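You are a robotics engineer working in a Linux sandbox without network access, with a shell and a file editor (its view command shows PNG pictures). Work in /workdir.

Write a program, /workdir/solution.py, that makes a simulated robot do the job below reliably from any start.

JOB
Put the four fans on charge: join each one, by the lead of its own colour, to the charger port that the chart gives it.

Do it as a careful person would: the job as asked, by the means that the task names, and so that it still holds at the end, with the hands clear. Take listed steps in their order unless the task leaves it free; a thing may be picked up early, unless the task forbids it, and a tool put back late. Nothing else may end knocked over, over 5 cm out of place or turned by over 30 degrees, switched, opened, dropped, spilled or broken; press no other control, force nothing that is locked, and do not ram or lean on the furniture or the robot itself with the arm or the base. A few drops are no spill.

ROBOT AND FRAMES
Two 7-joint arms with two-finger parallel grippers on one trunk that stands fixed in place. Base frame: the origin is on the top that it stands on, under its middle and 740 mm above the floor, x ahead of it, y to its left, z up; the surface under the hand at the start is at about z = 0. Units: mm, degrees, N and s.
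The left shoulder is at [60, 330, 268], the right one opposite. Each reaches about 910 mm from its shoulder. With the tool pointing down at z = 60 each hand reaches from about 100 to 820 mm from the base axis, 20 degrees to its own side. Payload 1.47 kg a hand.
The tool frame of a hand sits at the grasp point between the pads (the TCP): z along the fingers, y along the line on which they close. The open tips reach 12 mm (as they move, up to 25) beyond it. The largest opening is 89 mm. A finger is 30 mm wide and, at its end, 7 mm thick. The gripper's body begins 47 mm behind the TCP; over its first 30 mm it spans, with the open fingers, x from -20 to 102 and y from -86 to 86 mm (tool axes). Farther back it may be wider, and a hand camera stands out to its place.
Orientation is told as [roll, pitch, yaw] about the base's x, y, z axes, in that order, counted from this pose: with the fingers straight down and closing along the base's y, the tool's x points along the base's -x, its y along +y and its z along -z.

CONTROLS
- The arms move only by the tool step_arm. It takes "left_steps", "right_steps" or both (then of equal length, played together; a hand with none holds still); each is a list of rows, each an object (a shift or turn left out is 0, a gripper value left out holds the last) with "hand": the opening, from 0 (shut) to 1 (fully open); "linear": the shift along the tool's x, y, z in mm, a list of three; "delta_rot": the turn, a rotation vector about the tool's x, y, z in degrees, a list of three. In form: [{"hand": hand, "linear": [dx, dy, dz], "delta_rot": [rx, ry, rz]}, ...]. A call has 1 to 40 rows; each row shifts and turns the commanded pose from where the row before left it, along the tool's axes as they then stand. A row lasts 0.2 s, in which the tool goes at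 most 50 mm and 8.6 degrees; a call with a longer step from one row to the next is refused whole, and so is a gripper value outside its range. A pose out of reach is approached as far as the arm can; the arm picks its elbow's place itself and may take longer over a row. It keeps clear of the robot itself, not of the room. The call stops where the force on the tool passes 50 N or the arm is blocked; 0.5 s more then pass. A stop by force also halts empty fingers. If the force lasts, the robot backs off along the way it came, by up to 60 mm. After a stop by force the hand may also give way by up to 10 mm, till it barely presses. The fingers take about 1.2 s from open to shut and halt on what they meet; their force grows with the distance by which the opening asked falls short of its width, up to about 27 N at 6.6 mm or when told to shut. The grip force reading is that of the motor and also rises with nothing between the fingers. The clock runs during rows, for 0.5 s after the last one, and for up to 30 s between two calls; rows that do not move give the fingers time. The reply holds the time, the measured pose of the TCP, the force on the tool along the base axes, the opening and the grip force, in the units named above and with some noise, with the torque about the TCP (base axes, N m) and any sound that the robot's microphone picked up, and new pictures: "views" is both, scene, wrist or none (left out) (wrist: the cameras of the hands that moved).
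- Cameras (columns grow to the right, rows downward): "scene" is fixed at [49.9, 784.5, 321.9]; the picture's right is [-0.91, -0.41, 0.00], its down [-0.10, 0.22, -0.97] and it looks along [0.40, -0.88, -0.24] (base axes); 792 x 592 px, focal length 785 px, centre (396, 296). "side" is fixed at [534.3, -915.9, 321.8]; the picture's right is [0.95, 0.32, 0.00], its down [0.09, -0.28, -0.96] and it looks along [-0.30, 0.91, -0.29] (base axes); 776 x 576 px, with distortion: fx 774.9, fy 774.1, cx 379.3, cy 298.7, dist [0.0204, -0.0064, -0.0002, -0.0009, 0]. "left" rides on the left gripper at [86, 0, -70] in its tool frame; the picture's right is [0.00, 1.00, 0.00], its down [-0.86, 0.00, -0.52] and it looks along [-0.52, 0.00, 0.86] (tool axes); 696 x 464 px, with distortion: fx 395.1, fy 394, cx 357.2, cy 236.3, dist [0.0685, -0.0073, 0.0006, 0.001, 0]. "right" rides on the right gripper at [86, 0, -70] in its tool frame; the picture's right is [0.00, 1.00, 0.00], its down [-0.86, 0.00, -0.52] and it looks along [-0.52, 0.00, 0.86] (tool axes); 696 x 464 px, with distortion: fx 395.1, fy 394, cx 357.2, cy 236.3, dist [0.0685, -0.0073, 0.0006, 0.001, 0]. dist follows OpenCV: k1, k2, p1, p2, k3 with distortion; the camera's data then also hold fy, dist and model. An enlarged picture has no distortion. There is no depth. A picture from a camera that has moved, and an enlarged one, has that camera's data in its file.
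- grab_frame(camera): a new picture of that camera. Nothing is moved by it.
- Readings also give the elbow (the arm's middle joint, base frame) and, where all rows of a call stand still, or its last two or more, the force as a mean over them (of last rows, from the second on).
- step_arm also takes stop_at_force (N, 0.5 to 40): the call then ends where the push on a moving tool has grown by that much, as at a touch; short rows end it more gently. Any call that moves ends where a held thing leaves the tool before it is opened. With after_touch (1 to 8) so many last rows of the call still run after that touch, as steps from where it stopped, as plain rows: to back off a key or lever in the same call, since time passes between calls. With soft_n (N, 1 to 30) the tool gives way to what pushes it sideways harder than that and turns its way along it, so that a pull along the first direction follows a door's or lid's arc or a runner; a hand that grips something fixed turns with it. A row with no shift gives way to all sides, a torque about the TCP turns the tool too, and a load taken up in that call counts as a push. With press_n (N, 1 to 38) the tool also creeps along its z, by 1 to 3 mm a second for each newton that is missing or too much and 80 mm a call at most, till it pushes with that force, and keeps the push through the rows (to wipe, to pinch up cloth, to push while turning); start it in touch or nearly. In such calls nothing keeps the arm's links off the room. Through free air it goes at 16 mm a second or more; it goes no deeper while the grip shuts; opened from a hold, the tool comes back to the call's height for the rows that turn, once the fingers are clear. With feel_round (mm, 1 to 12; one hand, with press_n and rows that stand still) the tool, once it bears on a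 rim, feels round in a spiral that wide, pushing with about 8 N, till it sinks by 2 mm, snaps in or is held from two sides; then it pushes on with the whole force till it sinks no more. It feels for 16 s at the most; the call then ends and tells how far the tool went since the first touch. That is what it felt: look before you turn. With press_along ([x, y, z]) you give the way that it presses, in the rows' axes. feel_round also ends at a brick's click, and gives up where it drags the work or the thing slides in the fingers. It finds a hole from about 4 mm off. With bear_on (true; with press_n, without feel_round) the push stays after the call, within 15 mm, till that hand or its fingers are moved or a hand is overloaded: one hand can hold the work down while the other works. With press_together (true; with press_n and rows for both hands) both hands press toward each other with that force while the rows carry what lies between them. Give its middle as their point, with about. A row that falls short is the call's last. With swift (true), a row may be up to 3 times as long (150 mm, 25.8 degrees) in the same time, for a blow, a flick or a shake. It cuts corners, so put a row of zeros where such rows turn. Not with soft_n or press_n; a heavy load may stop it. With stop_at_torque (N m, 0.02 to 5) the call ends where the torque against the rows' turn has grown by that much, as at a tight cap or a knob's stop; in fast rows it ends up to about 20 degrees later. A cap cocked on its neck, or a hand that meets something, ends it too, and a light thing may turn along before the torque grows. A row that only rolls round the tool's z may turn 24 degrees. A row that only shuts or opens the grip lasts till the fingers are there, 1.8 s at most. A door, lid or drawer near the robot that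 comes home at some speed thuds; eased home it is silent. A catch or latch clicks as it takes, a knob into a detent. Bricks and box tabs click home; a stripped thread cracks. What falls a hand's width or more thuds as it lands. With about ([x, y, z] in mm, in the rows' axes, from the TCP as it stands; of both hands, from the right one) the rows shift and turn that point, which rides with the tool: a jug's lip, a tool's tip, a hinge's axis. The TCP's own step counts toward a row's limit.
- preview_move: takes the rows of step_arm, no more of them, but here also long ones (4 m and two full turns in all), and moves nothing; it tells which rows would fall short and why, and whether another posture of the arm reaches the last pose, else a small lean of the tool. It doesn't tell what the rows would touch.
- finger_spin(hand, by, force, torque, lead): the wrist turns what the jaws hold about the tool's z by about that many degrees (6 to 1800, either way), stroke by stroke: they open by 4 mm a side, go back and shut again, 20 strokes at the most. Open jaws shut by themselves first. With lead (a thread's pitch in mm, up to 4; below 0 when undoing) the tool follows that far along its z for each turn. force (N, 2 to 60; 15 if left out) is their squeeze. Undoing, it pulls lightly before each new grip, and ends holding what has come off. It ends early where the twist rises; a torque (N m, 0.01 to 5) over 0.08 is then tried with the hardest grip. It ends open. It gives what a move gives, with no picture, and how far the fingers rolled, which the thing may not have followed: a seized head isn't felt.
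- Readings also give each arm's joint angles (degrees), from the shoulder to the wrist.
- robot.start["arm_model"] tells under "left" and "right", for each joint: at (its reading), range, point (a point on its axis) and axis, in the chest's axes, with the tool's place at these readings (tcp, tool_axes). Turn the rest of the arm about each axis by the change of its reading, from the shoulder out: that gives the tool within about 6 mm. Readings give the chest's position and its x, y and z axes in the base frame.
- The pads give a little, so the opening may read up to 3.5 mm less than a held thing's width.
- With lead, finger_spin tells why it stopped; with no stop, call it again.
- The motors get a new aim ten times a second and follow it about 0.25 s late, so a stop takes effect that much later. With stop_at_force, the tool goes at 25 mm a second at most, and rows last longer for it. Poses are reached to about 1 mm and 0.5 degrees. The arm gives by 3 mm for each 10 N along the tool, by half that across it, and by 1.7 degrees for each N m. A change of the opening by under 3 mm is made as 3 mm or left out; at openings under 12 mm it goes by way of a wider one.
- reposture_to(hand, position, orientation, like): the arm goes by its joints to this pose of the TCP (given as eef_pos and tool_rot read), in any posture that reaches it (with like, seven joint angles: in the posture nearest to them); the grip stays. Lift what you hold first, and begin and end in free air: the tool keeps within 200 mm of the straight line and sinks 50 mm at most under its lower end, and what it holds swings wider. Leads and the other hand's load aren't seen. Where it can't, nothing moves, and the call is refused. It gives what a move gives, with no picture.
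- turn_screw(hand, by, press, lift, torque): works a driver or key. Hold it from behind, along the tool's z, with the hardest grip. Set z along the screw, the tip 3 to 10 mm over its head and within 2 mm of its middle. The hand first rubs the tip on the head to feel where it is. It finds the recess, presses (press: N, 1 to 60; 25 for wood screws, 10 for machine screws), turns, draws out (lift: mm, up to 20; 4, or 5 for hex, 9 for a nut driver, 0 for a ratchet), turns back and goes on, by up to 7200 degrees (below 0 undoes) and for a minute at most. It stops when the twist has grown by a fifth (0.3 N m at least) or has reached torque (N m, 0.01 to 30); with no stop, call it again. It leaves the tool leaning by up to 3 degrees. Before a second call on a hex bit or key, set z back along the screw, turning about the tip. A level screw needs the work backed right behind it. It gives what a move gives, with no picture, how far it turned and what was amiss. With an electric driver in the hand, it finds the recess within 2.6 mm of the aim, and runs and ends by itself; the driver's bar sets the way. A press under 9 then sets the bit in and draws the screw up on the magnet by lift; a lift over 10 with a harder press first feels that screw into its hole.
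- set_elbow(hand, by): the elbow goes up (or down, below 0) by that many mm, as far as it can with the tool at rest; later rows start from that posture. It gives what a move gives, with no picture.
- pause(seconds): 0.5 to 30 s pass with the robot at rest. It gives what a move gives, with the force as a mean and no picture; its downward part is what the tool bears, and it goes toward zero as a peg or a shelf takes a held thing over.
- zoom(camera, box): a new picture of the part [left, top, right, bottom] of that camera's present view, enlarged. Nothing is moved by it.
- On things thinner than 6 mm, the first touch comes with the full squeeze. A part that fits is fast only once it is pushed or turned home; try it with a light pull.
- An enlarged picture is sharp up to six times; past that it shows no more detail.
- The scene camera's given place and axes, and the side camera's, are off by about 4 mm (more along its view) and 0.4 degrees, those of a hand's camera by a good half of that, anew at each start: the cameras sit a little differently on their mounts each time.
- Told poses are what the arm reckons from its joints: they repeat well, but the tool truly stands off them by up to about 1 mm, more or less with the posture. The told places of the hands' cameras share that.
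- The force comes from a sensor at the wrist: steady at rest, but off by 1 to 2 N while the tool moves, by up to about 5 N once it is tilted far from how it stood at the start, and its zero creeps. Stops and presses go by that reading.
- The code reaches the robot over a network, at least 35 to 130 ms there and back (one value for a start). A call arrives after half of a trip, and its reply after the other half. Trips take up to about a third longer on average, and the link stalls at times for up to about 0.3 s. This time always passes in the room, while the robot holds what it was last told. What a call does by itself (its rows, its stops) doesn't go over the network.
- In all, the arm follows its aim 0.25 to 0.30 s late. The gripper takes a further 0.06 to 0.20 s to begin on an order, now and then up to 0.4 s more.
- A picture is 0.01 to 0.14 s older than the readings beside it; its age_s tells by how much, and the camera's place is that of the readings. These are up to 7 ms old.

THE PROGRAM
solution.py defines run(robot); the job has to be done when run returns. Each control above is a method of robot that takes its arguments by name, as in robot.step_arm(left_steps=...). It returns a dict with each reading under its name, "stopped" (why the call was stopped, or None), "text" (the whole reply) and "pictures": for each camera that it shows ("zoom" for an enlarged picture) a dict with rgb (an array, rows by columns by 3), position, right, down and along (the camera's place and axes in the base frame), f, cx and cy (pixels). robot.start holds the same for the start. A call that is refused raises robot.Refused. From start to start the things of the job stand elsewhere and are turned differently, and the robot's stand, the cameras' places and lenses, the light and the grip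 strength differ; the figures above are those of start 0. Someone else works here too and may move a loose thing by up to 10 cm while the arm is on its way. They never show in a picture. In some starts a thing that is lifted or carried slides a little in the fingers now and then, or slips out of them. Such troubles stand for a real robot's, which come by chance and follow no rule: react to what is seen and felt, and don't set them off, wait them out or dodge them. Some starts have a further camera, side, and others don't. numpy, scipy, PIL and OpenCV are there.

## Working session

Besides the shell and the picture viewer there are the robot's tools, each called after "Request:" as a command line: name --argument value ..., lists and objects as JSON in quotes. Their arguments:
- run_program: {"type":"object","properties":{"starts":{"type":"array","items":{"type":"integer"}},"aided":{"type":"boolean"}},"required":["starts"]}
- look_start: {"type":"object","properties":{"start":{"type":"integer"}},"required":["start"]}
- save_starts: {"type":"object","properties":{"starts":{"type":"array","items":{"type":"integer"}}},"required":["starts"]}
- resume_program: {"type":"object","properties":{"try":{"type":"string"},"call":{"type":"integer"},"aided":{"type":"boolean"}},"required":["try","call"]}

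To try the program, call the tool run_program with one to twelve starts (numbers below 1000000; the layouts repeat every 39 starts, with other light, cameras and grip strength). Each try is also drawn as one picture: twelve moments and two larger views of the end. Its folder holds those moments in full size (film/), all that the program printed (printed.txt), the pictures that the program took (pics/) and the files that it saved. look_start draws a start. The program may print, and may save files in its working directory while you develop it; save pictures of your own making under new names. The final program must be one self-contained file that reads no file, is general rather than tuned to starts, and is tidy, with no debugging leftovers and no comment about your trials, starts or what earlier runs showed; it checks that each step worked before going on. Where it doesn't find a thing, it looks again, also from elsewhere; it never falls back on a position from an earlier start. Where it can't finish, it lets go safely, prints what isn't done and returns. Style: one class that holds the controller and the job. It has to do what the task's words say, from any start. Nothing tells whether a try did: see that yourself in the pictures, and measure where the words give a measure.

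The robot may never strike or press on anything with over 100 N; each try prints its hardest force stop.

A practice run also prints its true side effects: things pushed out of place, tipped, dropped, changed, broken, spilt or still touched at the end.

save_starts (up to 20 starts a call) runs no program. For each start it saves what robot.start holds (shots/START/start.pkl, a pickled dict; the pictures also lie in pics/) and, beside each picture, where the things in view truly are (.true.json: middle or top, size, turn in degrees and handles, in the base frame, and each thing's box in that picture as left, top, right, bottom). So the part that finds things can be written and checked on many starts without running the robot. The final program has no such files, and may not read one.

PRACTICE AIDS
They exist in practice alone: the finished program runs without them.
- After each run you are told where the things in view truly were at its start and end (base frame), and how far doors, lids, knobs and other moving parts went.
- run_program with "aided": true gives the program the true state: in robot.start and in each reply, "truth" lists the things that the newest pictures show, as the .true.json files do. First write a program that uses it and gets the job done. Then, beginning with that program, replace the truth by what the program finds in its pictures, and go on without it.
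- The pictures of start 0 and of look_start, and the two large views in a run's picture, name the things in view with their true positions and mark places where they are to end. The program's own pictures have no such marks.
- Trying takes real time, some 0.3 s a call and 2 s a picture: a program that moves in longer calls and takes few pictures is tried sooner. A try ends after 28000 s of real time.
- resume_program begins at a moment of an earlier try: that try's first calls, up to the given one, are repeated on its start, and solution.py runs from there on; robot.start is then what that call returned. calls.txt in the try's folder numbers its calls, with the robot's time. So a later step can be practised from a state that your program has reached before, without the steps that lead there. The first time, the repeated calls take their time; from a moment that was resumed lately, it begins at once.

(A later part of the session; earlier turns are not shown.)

```bash
cd /workdir; cat src/c_move.py
```

```text
# ---------------------------------------------------------------------------------------------
# Grips and obstacles

def grip_at(tilt, height, behind):
    """The tool's pose in the frame of a lying thing of this height, pinched with this slant.

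    The fingers' lower corner stays just off the bench, so far behind the thing's front face.
    """
    sin, cos = np.sin(tilt), np.cos(tilt)
    axes = frame([sin, 0, cos], [cos, 0, -sin])
    corner = np.array([-behind, 0, 1.0 - height / 2])
    return Record(place=corner + axes @ [FINGER_HALF_WIDTH, 0, -FINGER_TIP], axes=axes, tilt=tilt)


def seating_grips(plug):
    """Grips that leave the front of the plug free for its socket; the best first."""
    return [grip_at(tilt, plug.height, min(2 * FINGER_HALF_WIDTH * np.sin(tilt) + FRONT_LEFT_FREE, REARMOST_GRIP))
            for tilt in SEATING_TILTS]


def carrying_grips(thing):
    """Grips from either end of a thing that only has to be laid elsewhere; the best first."""
    grips = [grip_at(tilt, thing.height, BODY_LENGTH / 2 + FINGER_HALF_WIDTH * np.sin(tilt) ** 4)
             for tilt in CARRYING_TILTS]
    return [either for grip in grips for either in (grip, compose(ABOUT_FACE, grip))]


def neck_of(plug):
    """The piece of a lying plug's lead just behind its boot, as a thing to pinch."""
    along = BODY_LENGTH + BOOT_LENGTH + 6
    return changed(shifted(plug, [BODY_LENGTH / 2 - along, 0, 0]), across=CORD_THICKNESS, along=along, plug=plug)


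def seated_tools(socket, held):
    """The two poses of the tool in which the held plug is home in the socket."""
    face = socket.axes[:, 0 if held.flat else 1]
    return [compose(Record(place=socket.place, axes=frame(-UP, way * face)), inverted(held)) for way in (1, -1)]


def moved(pose, shift):
    return changed(pose, place=pose.place + shift)


def raised(pose, height):
    return moved(pose, UP * height)


def shifted(pose, along_its_axes):
    return moved(pose, pose.axes @ along_its_axes)


def other_hand(hand):
    return HANDS[hand == "left"]


def hand_near(point):
    return HANDS[int(point[1] < 0)]


def other_end(key):
    colour, kind = key
    return colour, "small" if kind == "large" else "large"


def joined(postures):
    """Several pairs of postures and their costs as one."""
    return [np.concatenate(part) for part in zip(*postures)]


def furniture_solids(fans, ports, chart):
    """The fans on their tray, the charger, and the chart with all that lies behind it."""
    def standing(thing, x, half, top, rounding=0.0):
        middle = (thing.place + thing.axes[:, 0] * x) * [1, 1, 0]
        return prism(middle, [*half, top], thing.axes, rounding)

    solids = []
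    for fan in fans:
        solids += [standing(fan, 9, (107, 62), 10), standing(fan, -33, (53, HANDLE_HALF_WIDTH), FAN_TOP),
                   standing(fan, -40, (12, 32), 30)]
        solids += [standing(fan, 58.5, (0, 0), top, radius) for radius, top in ((46, 42), (36, 48), (28, 52))]
    charger = changed(ports[0], place=np.mean([port.place for port in ports], 0))
    solids += [standing(charger, -PORT_OFFSET, CHARGER_HALF, CHARGER_TOP), standing(charger, -PORT_OFFSET, (12, 143), 6)]
    axes = chart_axes(chart.heading)
    solids += [prism(chart.foot + axes @ [0, -CHART_LENGTH / 2, 150], [CHART_HALF_WIDTH, CHART_LENGTH / 2, 150], axes),
               standing(Record(place=chart.foot, axes=upright(chart.heading)), 330, (100, 2000), 2000)]
    return solids


# ---------------------------------------------------------------------------------------------
# The controller and the job

class Setback(Exception):
    """A step did not work."""


class Awkward(Setback):
    """A thing can't be taken where it lies."""


import time, sys  # DEBUG
def log(*things):  # DEBUG
    np.set_printoptions(precision=2, suppress=True, linewidth=200)  # DEBUG
    with open("log.txt", "a") as file:  # DEBUG
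        print(*[round(float(t), 2) if isinstance(t, (float, np.floating)) else t for t in things], file=file)  # DEBUG
class FanCharging:
    """The robot's controls, the planning of its moves, and the job.

    A key is a plug's colour and kind; it also names the socket that the plug belongs in.
    """

    def __init__(self, robot):
        self.robot = robot
        self.state = robot.start
        self.calls = 0  # DEBUG
        self.truth = {}  # DEBUG
        chest, chest_axes = np.array(self.state["chest position"]), np.array(self.state["chest axes"])
        self.chain = {h: arm_chain(self.state["arm_model"][h], chest, chest_axes) for h in HANDS}
        self.lens = {h: self.in_tool(h, as_view(self.state["pictures"][h])) for h in HANDS}
        self.gains = {h: np.ones(3, np.float32) for h in HANDS}
        self.solids = robot_solids(self.chain.values())
        self.solids += [prism(picture["position"], [40, 40, 40])
                        for name, picture in self.state["pictures"].items() if name not in HANDS]
        self.columns = {h: prism(chain.points[0] * [1, 1, 0], [0, 0, chain.points[0][2]], rounding=COLUMN_KEEP_OUT)
                        for h, chain in self.chain.items()}
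        self.furniture = [prism([550, 0, 0], [400, 450, 210]), prism([730, 0, 0], [250, 450, 290]),
                          prism([830, 0, 0], [200, 2000, 2000])]
        self.random = np.random.default_rng(0)
        self.fans, self.ports, self.chart, self.sockets = {}, None, None, {}
        self.seated, self.jammed = set(), set()
        self.known_seats = {}
        self.last_seen = {}
        self.mishaps, self.balked = [], []
        self.out_of_reach = {h: [] for h in HANDS}
        self.depth_error = dict.fromkeys(HANDS, 0.0)
        self.leads = np.empty((0, 3))
        self.held = None
        self.popped = False

    # -----------------------------------------------------------------------------------------
    # Readings and controls

    def act(self, control, **arguments):
        """Works a control, and notices if a plug is pulled out or lost meanwhile."""
        self.state = getattr(self.robot, control)(**arguments)
        self.calls += 1  # DEBUG
        if self.state["time"] > 2600: raise KeyboardInterrupt  # DEBUG
        heard = [line for line in self.state["text"].split("\n") if "heard" in line]  # DEBUG
        if heard or self.state["stopped"]: log("      #", self.calls, control, heard, str(self.state["stopped"])[:150])  # DEBUG
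        self.popped |= self.heard("pop")
        held = self.held
        if held and ("left the tool" in str(self.state["stopped"]) or self.opening(held.hand) < held.across - PAD_GIVE):
            log("   LOST", self.pose(held.hand).place, self.opening(held.hand))  # DEBUG
            self.held, self.last_seen[held.key] = None, self.pose(held.hand).place
            self.set_opening(held.hand, held.across + 12)
            self.lift(held.hand, 30)
            raise Setback("it slipped out of the fingers")

    def heard(self, sound):
        return any("heard" in line and sound in line for line in self.state["text"].splitlines())

    def pose(self, hand):
        angles = Rotation.from_euler("xyz", self.state[f"{hand}_tool_rot"], degrees=True)
        return Record(place=np.array(self.state[f"{hand}_eef_pos"]), axes=angles.as_matrix() @ FINGERS_DOWN)

    def joints(self, hand):
        return np.radians(self.state[f"{hand}_joint angles"])

    def force(self, hand):
        return np.array(self.state[f"{hand}_force"])

    def opening(self, hand):
        return self.state[f"{hand}_grip_width"]

    def in_tool(self, hand, pose):
        return compose(inverted(self.pose(hand)), pose)

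    def distance(self, hand, pose):
        return np.linalg.norm(self.pose(hand).place - pose.place)

    def set_opening(self, hand, width):
        self.act("step_arm", **{f"{hand}_steps": [{"hand": float(np.clip(width / FULL_OPENING, 0, 1))}]})

    def trace(self, hand, poses, **options):
        """Moves the tool through the poses, a row for each; tells whether it was stopped or fell short."""
        rows = [{"linear": ((after.place - before.place) @ before.axes).tolist(),
                 "delta_rot": np.degrees(turn_between(before.axes, after.axes)).tolist()}
                for before, after in zip([self.pose(hand)] + poses, poses)]
        for first in range(0, len(rows), 40):
            self.act("step_arm", **{f"{hand}_steps": rows[first:first + 40]}, **options)
            if self.state["stopped"]:
                return True
        fell_short = self.distance(hand, poses[-1]) > 6
        if fell_short:
            log("   short", poses[-1].place, self.pose(hand).place - poses[-1].place, self.state["text"][:300].replace("\n", " "))  # DEBUG
            self.note_out_of_reach(hand, poses[-1].place)
        return fell_short

    def note_out_of_reach(self, hand, place):
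        self.out_of_reach[hand].append(place)
        self.known_seats.clear()

    def glide(self, hand, goal, step=30.0, still=0, **options):
        """Moves the tool along a straight line, then rests some rows; tells whether it was stopped."""
        now = self.pose(hand)
        twist = turn_between(now.axes, goal.axes)
        count = int(max(self.distance(hand, goal) / step, np.linalg.norm(twist) / 0.12)) + 1
        poses = [Record(place=now.place + share * (goal.place - now.place), axes=now.axes @ turn(share * twist))
                 for share in np.arange(1, count + 1) / count]
        return self.trace(hand, poses + [goal] * still, **options)

    def settle(self, hand, goal):
        """Moves the tool to the pose, and corrects what it is off sideways; tells whether it met something."""
        for _ in range(3):
            if self.glide(hand, goal, step=8, still=2, stop_at_force=10):
                return True
            if np.linalg.norm((self.pose(hand).place - goal.place)[:2]) < 0.35:
                break
        return False

    def lift(self, hand, height, step=30.0):
        self.glide(hand, raised(self.pose(hand), height), step)

    def rest(self):
        self.act("pause", seconds=0.5)

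    def taken(self, hand, picture):
        """A picture of the resting hand's camera as a view, with its true colours and the camera's true place."""
        view, camera = as_view(picture), compose(self.pose(hand), self.lens[hand])
        self.calls += 1  # DEBUG
        log("      pic", self.calls, hand, "cam", camera.place.round(3).tolist(), camera.axes.round(6).tolist())  # DEBUG
        rgb = np.minimum(view.rgb * self.gains[hand], self.gains[hand].min())
        return changed(view, rgb=rgb, place=camera.place, axes=camera.axes)

    def picture(self, hand):
        self.rest()
        return self.taken(hand, self.robot.grab_frame(camera=hand)["pictures"][hand])

    def close_up(self, hand, point, radius):
        """An enlarged picture of what lies within the radius of the point."""
        self.rest()
        camera = compose(self.pose(hand), self.lens[hand])
        size = np.array(camera.rgb.shape[1::-1])
        half = size * np.clip(radius / pixel_size(camera, point) / size[1], 1 / 12, 1 / 2)
        middle = np.clip(project(camera, point), half, size - half)
        box = np.round(np.concatenate([middle - half, middle + half])).astype(int).tolist()
        reply = self.robot.zoom(camera=hand, box=box); self.truth = {t["name"]: t for t in (reply.get("truth") or [])}  # DEBUG
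        return self.taken(hand, reply["pictures"]["zoom"])  # DEBUG
        return self.taken(hand, self.robot.zoom(camera=hand, box=box)["pictures"]["zoom"])

    # -----------------------------------------------------------------------------------------
    # Planning and making free moves

    def obstacles(self):
        """Everything that stands on the bench, with the plugs that are already in their sockets."""
        standing = [prism(self.sockets[key].place + UP * 22, [5, 9, 22], self.sockets[key].axes)
                    for key in self.seated]
        return self.solids + self.furniture + standing

    def anchor(self, key):
        """Where the other end of the plug's lead is plugged in, or None."""
        return self.sockets[other_end(key)].place if other_end(key) in self.seated else None

    def hand_room(self, place, axes, opening):
        """How far a hand in each of these poses stays from the obstacles."""
        spheres = hand_spheres(opening)
        middles = place[..., None, :] + spheres[:, :3] @ axes.swapaxes(-1, -2)
        return (distance_to([*self.obstacles(), *self.columns.values()], middles) - spheres[:, 3]).min(-1)

    def covering(self, hand, joints, opening):
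        """The middles and radii of the spheres that cover the hand, then the arm, in these postures."""
        tcp, tool, points, _ = forward(self.chain[hand], joints)
        spheres = hand_spheres(opening)
        links, link_radii = arm_spheres(points)
        middles = np.concatenate([tcp[..., None, :] + spheres[:, :3] @ tool.swapaxes(-1, -2), links], -2)
        return middles, np.concatenate([spheres[:, 3], link_radii])

    def clearance(self, hand, joints, opening, alone=False):
        """How far the arm stays from everything else in each posture; alone: the other arm aside."""
        middles, radii = self.covering(hand, joints, opening)
        points = forward(self.chain[hand], joints)[2]
        of_hand = np.arange(len(radii)) < len(hand_spheres(opening))
        gaps = [distance_to(self.obstacles(), middles) - radii, middles[..., 2] - radii]
        gaps += [distance_to([column], middles[..., of_hand, :]) - radii[of_hand] - OTHER_ARM_MARGIN * (owner != hand)
                 for owner, column in self.columns.items()]
        for share in (0.35, 0.7):
            upper_arm = points[..., 1, None, :] * (1 - share) + points[..., 2, None, :] * share
            gaps.append(np.linalg.norm(middles[..., of_hand, :] - upper_arm, axis=-1) - radii[of_hand] - 50)
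        if not alone:
            other = other_hand(hand)
            theirs, their_radii = self.covering(other, self.joints(other), self.opening(other))
            big, their_big = radii > 12, their_radii > 12
            apart = np.linalg.norm(middles[..., big, None, :] - theirs[their_big], axis=-1)
            gaps.append((apart - radii[big, None] - their_radii[their_big] - 20).min(-1))
        return np.concatenate(gaps, -1).min(-1)

    def postures(self, hand, pose, opening, drop=0.0, alone=False):
        """Postures that hold the pose, and the same pose lower by drop; with how awkward each is."""
        chain, position, tool = self.chain[hand], pose.place, pose.axes
        if self.hand_room(position - UP * drop, tool, opening) < 0:
            return NO_POSTURES
        seeds = self.random.uniform(np.radians([-40, -80, -110, 70, -80, 30, -180]),
                                    np.radians([150, 70, 50, 160, 80, 130, 180]), (48, 7))
        joints, arrived = inverse(chain, np.vstack([seeds, self.joints(hand)]), position, tool)
        joints = joints[arrived]
        joints[:, 6] = (joints[:, 6] + np.pi) % (2 * np.pi) - np.pi
        cost, lower = np.zeros(len(joints)), joints
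        failures = sum(np.linalg.norm((position - place)[:2]) < 50 for place in self.out_of_reach[hand])
        for depth in sorted({0.0, drop / 2, drop}):
            if not len(joints):
                break
            lower, arrived = inverse(chain, lower, position - UP * depth, tool)
            gap, margin = self.clearance(hand, lower, opening, alone), joint_margin(chain, lower)
            cost = np.maximum(cost, 8 * np.maximum(0.3 - margin, 0) + 8 * np.maximum(lower[:, 3] - 2.75, 0)
                              + 4 * np.maximum(0.6 - lower[:, 5], 0))
            fit = arrived & (gap > 0) & (margin > 0.07) & (lower[:, 3] < 2.97) & (lower[:, 5] > 0.15)
            joints, lower, cost = joints[fit], lower[fit], cost[fit]
        return joints, cost + failures + 0.25 * np.linalg.norm(joints[:, :6] - EASY_POSTURE, axis=1)

    def in_straight_reach(self, hand, goals):
        """For each pose, whether the hand gets there along a straight line without hitting anything."""
        chain, now, opening = self.chain[hand], self.pose(hand), self.opening(hand)
        shifts = np.array([goal.place - now.place for goal in goals])
        twists = np.array([turn_between(now.axes, goal.axes) for goal in goals])
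        joints, fit = np.tile(self.joints(hand), (len(goals), 1)), np.ones(len(goals), bool)
        least = min(0.0, self.clearance(hand, joints[0], opening) - 0.5)
        for share in np.linspace(0, 1, 13)[1:]:
            joints, arrived = inverse(chain, joints, now.place + share * shifts, now.axes @ turn(share * twists), 8)
            fit &= (arrived & (self.clearance(hand, joints, opening) > least)
                    & (joint_margin(chain, joints) > 0.03) & (joints[:, 3] < 2.97))
        return fit

    @staticmethod
    def effort(start, goal):
        """What a move between postures costs."""
        return 0.25 * np.linalg.norm(goal - start, axis=-1)

    def route(self, hand, start, goal, opening, alone=False):
        """Postures to pass through so that the TCP goes over an arch, or straight, and hits nothing.

        A held lead whose other end is plugged in is left slack on the way.
        """
        chain = self.chain[hand]
        anchor = self.anchor(self.held.key) if self.held and self.held.hand == hand else None
        ends = forward(chain, np.stack([start, goal]))[0]
        count = int(max(np.abs(goal - start).max() / 0.12, np.linalg.norm(ends[1] - ends[0]) / 20, 4)) + 1
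        share = np.linspace(0, 1, count)[:, None]
        least = min(0.0, self.clearance(hand, start, opening, alone) - 0.5)
        for lift in (60, 130, 0) if ends[:, 2].min() < 240 and count > 5 else (0, 60, 130):
            line = ends[0] + share * (ends[1] - ends[0]) + UP * lift * np.minimum(1, 4 * np.minimum(share, 1 - share))
            if anchor is not None:
                stretch = np.linalg.norm(line - anchor, axis=1)
                if stretch.max() > max(SLACK_REACH, stretch[0] + 10, stretch[-1] + 10):
                    continue
            path, arrived = inverse(chain, start + share * (goal - start), line)
            if not (arrived.all() and np.abs(np.diff(path, axis=0)).max() < 0.4 and path[1:, 3].max() < 3.0
                    and joint_margin(chain, path[1:]).min() > 0.01
                    and self.clearance(hand, path, opening, alone).min() > least):
                continue
            stops, at = [], 0
            while at < count - 1:
                for to in range(count - 1, at, -1):
                    cut = np.linspace(path[at], path[to], to - at + 1)
                    stray = forward(chain, cut)[0] - line[at:to + 1]
                    if (np.abs(stray).max() < 35 and stray[:, 2].min() > -10 - lift / 4
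                            and self.clearance(hand, cut, opening, alone).min() > least):
                        break
                stops.append(path[to])
                at = to
            return stops
        return None

    def follow(self, hand, stops):
        """Goes through the postures, by rows where the arm refuses; tells whether it came to the last."""
        for joints in stops:
            count = int(np.abs(joints - self.joints(hand)) @ [20, 20, 14, 14, 8, 8, 8]) + 3
            tcp, tool, _, _ = forward(self.chain[hand], np.linspace(self.joints(hand), joints, count))
            poses = [Record(place=place, axes=axes) for place, axes in zip(tcp[1:], tool[1:])]
            angles = Rotation.from_matrix(tool[-1] @ FINGERS_DOWN).as_euler("xyz", degrees=True)
            try:
                self.act("reposture_to", hand=hand, position=tcp[-1].tolist(), orientation=angles.tolist(),
                         like=np.degrees(joints).tolist())
            except self.robot.Refused:
                log("   refused", hand, tcp[-1].round(), np.degrees(joints).round(), str(sys.exc_info()[1])[:200])  # DEBUG
                self.trace(hand, poses)
            log("      at", self.calls, hand, self.state["time"], tcp[-1].round(), np.degrees(joints).round(), np.abs(np.degrees(self.joints(hand) - joints)).max().round(), self.force(hand))  # DEBUG
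            if self.state["stopped"] or self.distance(hand, poses[-1]) > 8:
                log("   astray", self.distance(hand, poses[-1]), self.state["text"][:300].replace("\n", " "))  # DEBUG
                self.note_out_of_reach(hand, forward(self.chain[hand], stops[-1])[0])
                return False
        return True

    def travel(self, hand, goals, costs):
        """Takes the hand to the best of these postures that it can get to, an empty one if need be by its home."""
        if self.go_straight(hand, goals, costs):
            return True
        if self.held or not len(goals) or not self.go_home(hand):
            return False
        return self.go_straight(hand, goals, costs) or self.go_round(hand, goals[costs.argmin()])

    def go_straight(self, hand, goals, costs):
        """Takes the hand to the best of these postures that has a route from where it is."""
        ranked = goals[np.argsort(costs + self.effort(self.joints(hand), goals))[:16]]
        routes = (self.route(hand, self.joints(hand), goal, self.opening(hand)) for goal in ranked)
        return any(self.follow(hand, stops) for stops in islice(filter(None, routes), 3))

    def go_round(self, hand, goal):
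        """Takes the hand to the posture by way of another one, high over the bench."""
        chain, start, opening = self.chain[hand], self.joints(hand), self.opening(hand)
        vias = goal + self.random.uniform(0, 0.7, (600, 1)) * (start - goal) + self.random.normal(0, 0.35, (600, 7))
        vias = vias[(joint_margin(chain, vias) > 0.1) & (vias[:, 3] < 2.9) & (forward(chain, vias)[0][:, 2] > 200)
                    & (self.clearance(hand, vias, opening) > 15)]
        for via in vias[np.argsort(self.effort(start, vias) + self.effort(vias, goal))[:20]]:
            if (onward := self.route(hand, via, goal, opening)) and (first := self.route(hand, start, via, opening)):
                log("   round", np.degrees(via).round())  # DEBUG
                return self.follow(hand, first + onward)
        return False

    def go_home(self, hand):
        """Takes the hand out of the way, up at its own side and with the elbow outward."""
        def elbow_inward(joints):
            points = forward(self.chain[hand], joints)[2]
            return np.maximum(SIDE[hand] * (points[..., 0, 1] - points[..., 3, 1]) + 30, 0)

        home = Record(place=np.array([300.0, SIDE[hand] * 500, 350]), axes=FINGERS_DOWN)
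        if self.distance(hand, home) < 10 and elbow_inward(self.joints(hand)) < 25:
            return True
        for rise in (0, 60, 60):
            if rise:
                self.lift(hand, rise)
            turned = [changed(home, axes=upright(angle) @ home.axes) for angle in np.radians([0, 90, 180, 270])]
            goals, costs = joined(self.postures(hand, pose, FULL_OPENING) for pose in turned)
            if self.go_straight(hand, goals, costs + elbow_inward(goals) / 15):
                return True
        return False

    def look_at(self, hand, point, distance, headings=(0.0,), slant=0.0):
        """Brings the hand's camera to face the point from above; gives its picture, or None.

        A heading is the way from the camera towards the fingers; slant tips the view that way.
        """
        self.go_home(other_hand(hand))
        found = []
        for heading in headings:
            along = level(heading) * np.sin(slant) - UP * np.cos(slant)
            camera = Record(place=point - distance * along, axes=frame(np.cross(UP, level(heading)), along))
            found.append(self.postures(hand, compose(camera, inverted(self.lens[hand])), FULL_OPENING + 20))
        if not self.travel(hand, *joined(found)):
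            return None
        return self.picture(hand)
```

```bash
cd /workdir; sed -n 1,380p src/d_job.py
```

```text
    # -----------------------------------------------------------------------------------------
    # Getting to know the bench

    def calibrate(self, hand):
        """Finds the camera's colour cast and its true place on the hand."""
        images = [self.lens[hand].rgb]
        for x, y in ((330, 400), (250, 480), (330, 250)):
            view = self.look_at(hand, np.array([x, SIDE[hand] * y, 0.0]), 450)
            if view is None:
                continue
            images.append(view.rgb)
            lens = fitted_lens(changed(self.lens[hand], rgb=np.max(images, 0)))
            if lens is not None:
                self.lens[hand], self.gains[hand] = lens, white_balance(images)
                log("mount", hand, lens.place, np.degrees(turn_between(np.eye(3), lens.axes)), self.gains[hand])  # DEBUG
                return
        raise Setback(f"the {hand} camera's place could not be checked")

    def survey(self, colours, charger):
        """Finds the fans of these colours and, if asked, the charger; so it knows each plug's socket."""
        colours = list(colours)
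        spots = [(x, y * sign) for x, y in ((440, 90), (330, 90), (500, 220), (380, 280)) for sign in (1, -1)]
        for across, (x, y) in product((1, -1), spots):
            view = self.look_at(hand_near((x, across * y)), np.array([x, y, 0.0]), 500, slant=np.radians(20))
            if view is None:
                continue
            if charger and (ports := find_ports(view)):
                self.ports, charger = ports, False
            found = {colour: fan for colour in colours if (fan := find_fan(view, colour))}
            self.fans.update(found)
            colours = [colour for colour in colours if colour not in found]
            log("survey", x, y, self.ports and self.ports[0].place, {c: (f.place, np.degrees(heading_of(f.axes[:, 0])).round(1)) for c, f in found.items()})  # DEBUG
            if not colours and not charger:
                break
        else:
            raise Setback("the charger and the four fans were not all found")
        self.chart = self.chart or self.find_chart()
        for colour, fan in self.fans.items():
            self.sockets[colour, "small"] = fan
            self.sockets[colour, "large"] = changed(self.ports[self.chart.ports[colour] - 1], colour=colour)
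        self.furniture = furniture_solids(self.fans.values(), self.ports, self.chart)
        self.known_seats.clear()

    def find_chart(self):
        """Reads the chart that stands behind the fans."""
        middle = np.mean([fan.place for fan in self.fans.values()], 0) * [1, 1, 0]
        heading = heading_of(sum(fan.axes[:, 0] for fan in self.fans.values()))
        looks = ((135, 0, 58), (135, 90, 50), (135, -90, 50), (220, 0, 58), (135, 0, 40))
        for across, (back, aside, slant) in product((1, -1), looks):
            foot = middle + upright(heading) @ [back, aside, 0]
            view = self.look_at(hand_near(across * foot), foot - chart_axes(heading)[:, 1] * 190, 440, [heading], np.radians(slant))
            chart = view and read_chart(view, foot, heading)
            log("chart", chart)  # DEBUG
            if chart:
                return chart
        raise Setback("the chart could not be read")

    def look_over(self, hand, x, y):
        """A picture of the bench around this point; close to the robot, the camera looks back at it."""
        heading, slant = (0, 8) if x > 150 else (180, 28)
        return self.look_at(hand, np.array([x, y, 0.0]), 400, np.radians(heading + np.array([0, 25, -25])), np.radians(slant))

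    def in_plain_view(self, view, points):
        """Whether no obstacle stands between the camera and each of these points of the bench."""
        sights = at_height(view, points[..., None, :], np.arange(5.0, 80, 8)[:, None])
        return distance_to(self.obstacles(), sights).min(-1) > 1

    def loose_plugs(self, view, key, middle, half):
        """The plugs of the key's colour that lie in plain view on the bench."""
        kinds = [kind for colour, kind in (key, other_end(key)) if (colour, kind) not in self.seated]
        return [plug for plug in find_plugs(view, key[0], kinds, middle, half) if self.in_plain_view(view, body_middle(plug))]

    def search(self, key):
        """Looks over the bench from one place after another until it sees the plug; or None."""
        colour, kind = key
        side = np.sign(self.fans[colour].place[1] - np.mean([fan.place[1] for fan in self.fans.values()]))
        spots = [(x, y * sign) for sign in (side, -side)
                 for x, y in ((330, 330), (190, 170), (190, 480), (60, 170), (60, 490), (520, 400), (330, 90))]
        if key in self.last_seen:
            x, y, _ = self.last_seen[key]
            spots[:0] = [(max(x + ahead, 190), y + aside) for ahead, aside in ((60, 0), (120, 90), (120, -90))]
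        doubtful, traces = [], [self.sockets[key].place[None]]
        for x, y in spots:
            view = self.look_over(hand_near((x, y)), x, y)
            if view is None:
                continue
            plugs = self.loose_plugs(view, key, seen_middle(view, 0), (380, 400))
            for plug in plugs: log("   seen", plug.colour, plug.kind, plug.flat, plug.place, np.degrees(heading_of(plug.axes[:, 0])), plug.all)  # DEBUG
            others = [plug for plug in plugs if plug.kind != kind and plug.support > 0.75]
            if others:
                self.last_seen[other_end(key)] = others[0].place
            told_apart = others or other_end(key) in self.seated
            plug = max((plug for plug in plugs if plug.kind == kind and (plug.flat or told_apart)),
                       key=lambda plug: plug.support, default=None)
            if plug and (plug.support > 0.75 or any(np.linalg.norm(plug.place - place) < 6 for place in doubtful)):
                self.last_seen[key] = plug.place
                self.leads = coloured_points(view, COLOURS)
                return plug
            doubtful += [plug.place] if plug else []
            points = coloured_points(view, [colour])
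            traces.append(points[self.in_plain_view(view, points)])
        traces = np.vstack(traces)
        far = np.linalg.norm(traces - self.sockets[other_end(key)].place, axis=1)
        near = np.linalg.norm(traces - (doubtful or [self.last_seen.get(key, np.inf)])[-1], axis=1)
        self.last_seen[key] = traces[near.argmin() if near.min() < 60 else np.argsort(far)[int(0.98 * len(far))]]
        return None

    def pieces_of_lead(self, key):
        """Places where the plug's lead can be pinched, near the plug and away from other leads."""
        end = self.last_seen[key]
        hand, middle = hand_near(end), np.array([max(end[0] + 80, 200), end[1], 0.0])
        views = [self.look_over(hand, middle[0] + x, middle[1] + y) for x, y in ((0, 0), (80, 0), (30, -100 * SIDE[hand]))]
        views = [view for view in views if view]
        points = lead_points(views, key[0], middle, self.fans[key[0]]) if len(views) > 1 else []
        if len(points) < 20:
            return []
        self.leads = coloured_points(views[0], COLOURS)
        pieces = [piece for piece in cord_pieces(points, end) if 20 < piece.along < 260]
        log("   pieces", len(points), end, [(body_middle(p).round(), round(p.along), round(np.degrees(heading_of(p.axes[:, 0])))) for p in pieces])  # DEBUG
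        return sorted(pieces, key=lambda piece: abs(piece.along - 45) + 20 * max(14 - self.apart_from_leads(piece, body_middle(piece)), 0))

    def apart_from_leads(self, thing, points):
        """How far the points are from the leads and plugs that were last seen, this thing aside."""
        x, y, _ = ((self.leads - thing.place) @ thing.axes).T
        others = self.leads[(np.abs(x + 30) > 45) | (np.abs(y) > thing.across / 2 + 5)]
        return cKDTree(others[:, :2]).query(points[..., :2])[0]

    def went_wrong(self, thing):
        """Whether an earlier attempt at a thing in this place came to nothing."""
        return any(np.linalg.norm(body_middle(thing) - place) < 8 for place in self.mishaps)

    # -----------------------------------------------------------------------------------------
    # Picking up and laying down

    def seat_postures(self, hand, plug, grip):
        """For both ways round, the postures from which the plug goes straight down into its socket."""
        key = plug.colour, plug.kind
        case = hand, key, plug.flat, grip.tilt, frozenset(self.seated)
        if case not in self.known_seats:
            tools = seated_tools(self.sockets[key], changed(plug, **vars(inverted(grip))))
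            self.known_seats[case] = [
                self.postures(hand, raised(tool, SOCKET_HOVER), plug.across + 9, SOCKET_HOVER, alone=True)
                if self.hand_room(tool.place, tool.axes, plug.across) > 0 else NO_POSTURES for tool in tools]
        return self.known_seats[case]

    def pick_options(self, thing, for_socket):
        """Hands, grips and postures that pick the thing, if asked so that it can go in; the cheapest first."""
        options = []
        for hand in HANDS:
            for rank, grip in enumerate(seating_grips(thing) if for_socket else carrying_grips(thing)):
                seats, seat_costs = joined(self.seat_postures(hand, thing, grip)) if for_socket else NO_POSTURES
                if for_socket and not len(seats):
                    continue
                picks, costs = self.postures(hand, raised(compose(thing, grip), PICK_HOVER),
                                             thing.across + 8, PICK_HOVER, alone=True)
                across = max(0, -SIDE[hand] * thing.place[1])
                costs = costs + (0.25 * rank + across / 200 if for_socket else 0.1 * rank + across / 70)
                onward = [None] * len(picks)
                if for_socket:
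                    further = seat_costs + self.effort(picks[:, None], seats)
                    costs, onward = costs + further.min(1), seats[further.argmin(1)]
                options += [Record(cost=costs[i], hand=hand, grip=grip, pick=picks[i], seat=onward[i])
                            for i in np.argsort(costs)[:6]]
        return sorted(options, key=lambda option: option.cost)

    def pick_plans(self, thing, for_socket):
        """The options to pick the thing that have a route on to the socket, if one is needed."""
        for option in self.pick_options(thing, for_socket)[:40]:
            if not for_socket or self.route(option.hand, option.pick, option.seat, thing.across + 1, alone=True):
                log("   plan", option.hand, np.degrees(option.grip.tilt), option.cost, np.degrees(option.pick).round(), for_socket and np.degrees(option.seat).round())  # DEBUG
                yield option

    def side_view(self, hand, point):
        """A close picture of the point between the fingers from a little aside, if there is room; or None."""
        now = self.pose(hand)
        for aside in (40, -40, 25, -25):
            goal, opening = shifted(now, [0, aside, 0]), 1.45 * abs(aside) + 16
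            room = self.hand_room(np.array([now.place, goal.place]), now.axes, opening)
            if room.min() > 0 and self.in_straight_reach(hand, [goal])[0]:
                before = self.opening(hand)
                self.set_opening(hand, opening)
                self.glide(hand, goal, step=20)
                view = self.close_up(hand, point, 36)
                self.glide(hand, now, step=20)
                self.set_opening(hand, before)
                return view
        return None

    def look_again(self, hand, key, thing):
        """The thing as it lies now: a plug and its neck are looked at from close by, and from two sides."""
        if thing.along:
            return neck_of(self.look_again(hand, key, thing.plug)) if thing.plug else thing
        view = self.close_up(hand, body_middle(thing), 36)
        fits = [fit_lying(view, thing)] + self.loose_plugs(view, key, body_middle(thing), (50, 50))
        seen = max((fit for fit in fits if fit.kind == thing.kind), key=lambda fit: fit.support)
        log("   lying", seen.flat, seen.support, seen.place)  # DEBUG
        if seen.support > 0.4 and (aside := self.side_view(hand, body_middle(seen))):
            seen = fit_askew([view, aside], seen)
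            t = self.truth.get(f"{seen.kind} {seen.colour} plug")  # DEBUG
            log("   stereo", *seen.raw, t and (90 - t["tilt"], t["centre"][2]))  # DEBUG
        log("   close", seen.kind, seen.flat, seen.place, np.degrees(heading_of(seen.axes[:, 0])), np.degrees(seen.axes[2, 0]), seen.support)  # DEBUG
        if seen.support < 0.6:
            raise Awkward("it did not lie where it had been seen")
        self.last_seen[key] = seen.place
        return seen

    def hover_over(self, key, thing, for_socket):
        """Brings a hand over the thing; tells the plan that it follows, and the thing as it lies now."""
        for _ in range(4):
            for plan in islice(self.pick_plans(thing, for_socket), 6 if for_socket else 14):
                self.go_home(other_hand(plan.hand))
                self.set_opening(plan.hand, thing.across + 18)
                if self.travel(plan.hand, plan.pick[None], np.zeros(1)):
                    break
            else:
                raise Awkward("no hand can take it where it lies")
            planned, thing = thing, self.look_again(plan.hand, key, thing)
            if (thing.flat == planned.flat and np.linalg.norm(thing.place - planned.place) < 5
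                    and thing.axes[:, 0] @ planned.axes[:, 0] > 0.995):
                return plan, thing
        raise Awkward("it did not lie still")

    def straddle(self, hand, grasp, opening, deeper):
        """Lowers the open fingers until they touch; tells how far they stay above the grasp."""
        self.set_opening(hand, opening)
        if not (self.settle(hand, raised(grasp, 18)) or self.glide(hand, raised(grasp, 5), step=4, stop_at_force=6)):
            self.glide(hand, raised(grasp, -deeper), step=1, stop_at_force=4)
        miss = self.pose(hand).place - grasp.place
        log("   touch", miss, self.force(hand))  # DEBUG
        return miss[2] if np.linalg.norm(miss[:2]) < 3 else np.inf

    def take(self, key, thing, for_socket=False):
        """Pinches a plug or a piece of its lead and lifts it; if asked, so that it can go into its socket."""
        plan, thing = self.hover_over(key, thing, for_socket)
        hand, grasp = plan.hand, compose(thing, plan.grip)
        hover, posture = self.pose(hand), self.joints(hand)
        roughly_seen = thing.along and not thing.plug
        roomy = roughly_seen and self.hand_room(grasp.place, grasp.axes, 22) > 0 and self.apart_from_leads(thing, body_middle(thing)) > 12
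        above = self.straddle(hand, grasp, 22 if roomy else thing.across + 8, 12 if roughly_seen else 5)
        reached = above < (5.0 if roughly_seen else 3.8)
        if reached:
            self.lift(hand, 0.5 if thing.along else 1.5)
            self.set_opening(hand, 0)
            log("   shut", self.pose(hand).place - grasp.place, self.force(hand), self.opening(hand))  # DEBUG
        if not (reached and thing.across - PAD_GIVE < self.opening(hand) < thing.across + 1.5):
            self.picture(hand)  # DEBUG
            if reached:
                self.set_opening(hand, max(thing.across, self.opening(hand)) + 8)
            self.glide(hand, hover, step=15)
            raise Awkward("the fingers did not close on it" if reached else "something lay in the fingers' way")
        place = self.in_tool(hand, thing).place * [1, 0, 1]
        self.held = changed(thing, key=key, hand=hand, place=place, axes=plan.grip.axes.T, grip=plan.grip,
                            posture=posture, as_it_lay=thing)
        self.lift(hand, PICK_HOVER if for_socket else 22, step=20)

    def check_hold(self):
        """Measures anew how far along and to the side the plug sits in the fingers."""
        hand, guess = self.held.hand, self.held
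        view = self.in_tool(hand, self.close_up(hand, body_middle(compose(self.pose(hand), guess)), 28))
        fit = fit_plug([view], guess, [5, 2, 0.05, 0.002, 0.002, 0.005], [6, 3, 1.5, 0.8, 0.6])
        t = self.truth.get(f"{guess.kind} {guess.colour} plug")  # DEBUG
        log("   tight", compose(inverted(guess), fit).place, fit.support, t and (compose(inverted(compose(self.pose(hand), fit)), Record(place=np.array(t["centre"]), axes=np.eye(3))).place, t["tilt"]))  # DEBUG
        if fit.support > 0.35:
            self.held = fit

    def free_spots(self, roll=0.0):
        """Poses of the tool that lay the plug down well, each with the plug as it then lies; the best first.

        A plug that is drawn by its lead trails straight behind the hand, and is not drawn across the
        charger away from its fan. A lead that is plugged in stays slack, and is not drawn in under
        the fans' handles. A plug on its side falls flat if it is let go with a roll.
        """
        held, anchor, now = self.held, self.anchor(self.held.key), self.pose(self.held.hand)
        fan = self.fans[held.key[0]]
        xs, ys = grid((210, 540), 30)
        middles = np.stack([xs + 340, ys, 0 * xs], -1).reshape(-1, 3)
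        if held.along:
            centre = np.mean([port.place[1] for port in self.ports])
            sides = np.sign(np.array([now.place[1], fan.place[1]]) - centre)
            middles = middles[np.isin(np.sign(middles[:, 1] - centre), sides)]
        cluttered = np.maximum(35 - self.apart_from_leads(held.as_it_lay, middles), 0)
        spots = []
        for heading in np.radians(np.arange(0, 360, 20)):
            plug = lying_plug(*held.key, held.flat or roll != 0, np.zeros(3), heading)
            tools = [compose(plug, grip) for grip in seating_grips(plug)[::2]]
            room = np.minimum(np.max([self.hand_room(middles + tool.place + UP * 3, tool.axes, 30) for tool in tools], 0),
                              distance_to(self.obstacles(), middles + plug.place) - 20)
            if held.along:
                rest = changed(now, place=-level(heading) * (held.along - BODY_LENGTH / 2))
                trail = (self.last_seen[held.key] - middles) * [1, 1, 0]
                usable = trail @ level(heading) > np.maximum(0.95 * np.linalg.norm(trail, axis=1), 40)
            else:
                rest = compose(changed(plug, axes=plug.axes @ turn([roll, 0, 0])), inverted(held))
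                usable = self.hand_room(middles + rest.place, rest.axes, held.across + 9) > 0
            places = (middles + rest.place) * [1, 1, 0] + UP * now.place[2]
            usable &= places[:, 0] > 60
            natural = level(np.pi)
            if anchor is not None:
                reach = max(SLACK_REACH - held.along, np.linalg.norm(now.place - anchor))
                usable &= np.linalg.norm(places - anchor, axis=1) < reach
                usable &= (places - fan.place) @ fan.axes[:, 0] < max((now.place - fan.place) @ fan.axes[:, 0], -HANDLE_LENGTH) + 25
                natural = unit((middles - anchor) * [1, 1, 0])
            costs = (np.linalg.norm(places - now.place, axis=1) / 250 - 0.7 * natural @ level(heading)
                     + 0.3 * np.linalg.norm(turn_between(now.axes, rest.axes)) + np.maximum(40 - room, 0) / 25
                     + cluttered / 12 + self.random.uniform(0, 0.3, len(room)))
            spots += [Record(cost=costs[i], tool=changed(rest, place=places[i]), plug=moved(plug, middles[i]))
                      for i in np.flatnonzero(usable & (room > 5))]
        return sorted(spots, key=lambda spot: spot.cost)[:400]

    def hardship(self, plug):
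        """What it costs at the worst to take a plug to its socket, if it turns a little as it is let go."""
        worst = 0.0
        for twist in (0.0, 0.3, -0.3):
            options = self.pick_options(changed(plug, axes=upright(twist) @ plug.axes), True)
            if not options and not twist:
                return np.inf
            worst = max(worst, options[0].cost if options else HARD_COST)
        return worst

    def would_snag(self, goal):
        """Whether the straight way there leads the hand under a lead that arches out of a seated plug."""
        arches = [prism(self.sockets[key].place, [0, 0, ARCH_HEIGHT], rounding=ARCH_RADIUS) for key in self.seated]
        gaps = distance_to(arches, np.linspace(self.pose(self.held.hand).place, goal, 15))
        return gaps.min() < min(gaps[0] - 5, 0)

    def rated_spots(self, roll):
        """Some unlike spots in straight reach, each with how hard it is to take the plug to its socket from there."""
        spots, rated = [spot for spot in self.free_spots(roll) if not self.would_snag(spot.tool.place)], []
        for spot in spots and compress(spots, self.in_straight_reach(self.held.hand, [spot.tool for spot in spots])):
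            if not any(np.linalg.norm(spot.plug.place - other.plug.place) < 65
                       and spot.plug.axes[:, 0] @ other.plug.axes[:, 0] > 0.9 for other in rated):
                rated.append(changed(spot, hardship=self.hardship(spot.plug)))
                if rated[-1].hardship < EASY_COST or len(rated) == 14:
                    break
        log("   spots", roll, np.array([spot.hardship for spot in rated]))  # DEBUG
        return rated

    def best_spot(self):
        """The spot from which the plug goes to its socket most easily, toppled if it must be; or None."""
        rated = self.rated_spots(0.0)
        if not self.held.flat and all(spot.hardship > HARD_COST for spot in rated):
            rated += self.rated_spots(TOPPLING_ROLL) + self.rated_spots(-TOPPLING_ROLL)
        return min(rated, key=lambda spot: min(spot.hardship, 2 * HARD_COST) * self.random.uniform(0.9, 1.1), default=None)

    def carry_into_the_open(self):
        """Takes what is held over an arch to one of the free spots, and lower there; tells whether that worked."""
        held, hand = self.held, self.held.hand
        spots, turns = self.free_spots(), np.radians([0, 90, 180, 270] if held.along else [0])
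        poses = [changed(spot.tool, axes=upright(angle) @ spot.tool.axes)
                 for spot in spots[::len(spots) // 16 + 1] for angle in turns]
        if not (poses and self.travel(hand, *joined(self.postures(hand, pose, 30, 50) for pose in poses))):
            return False
        log("   carried", self.pose(hand).place)  # DEBUG
        self.glide(hand, raised(self.pose(hand), -50), step=5, stop_at_force=4)
        self.last_seen[held.key] = self.pose(hand).place
        return True

    def lay_down(self):
        """Moves what is held, low over the bench, to a free spot and lets it go there."""
        held, hand = self.held, self.held.hand
        spot = self.best_spot()
        if spot is None:
            self.lift(hand, 50)
            spot = self.best_spot() or self.carry_into_the_open() and self.best_spot()
        if spot:
            log("   lay", spot.plug.place, np.degrees(heading_of(spot.plug.axes[:, 0])), spot.tool.place, spot.plug.flat, held.flat)  # DEBUG
            self.glide(hand, spot.tool, step=5, stop_at_force=5)
            self.last_seen[held.key] = spot.plug.place
            log("   laid", self.pose(hand).place - spot.tool.place, self.force(hand))  # DEBUG
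        self.set_down()

    def set_down(self):
        """Lowers what is held until it touches, and lets it go."""
        held, hand = self.held, self.held.hand
        now = self.pose(hand)
        drops = np.arange(0.0, 400, 3)
        blocked = self.hand_room(now.place - np.outer(drops, UP), now.axes, held.across + 9) < 0
        self.glide(hand, raised(now, -min(drops[blocked].min(initial=400), now.place[2])), step=3, stop_at_force=4)
        self.lift(hand, 1.5)
```

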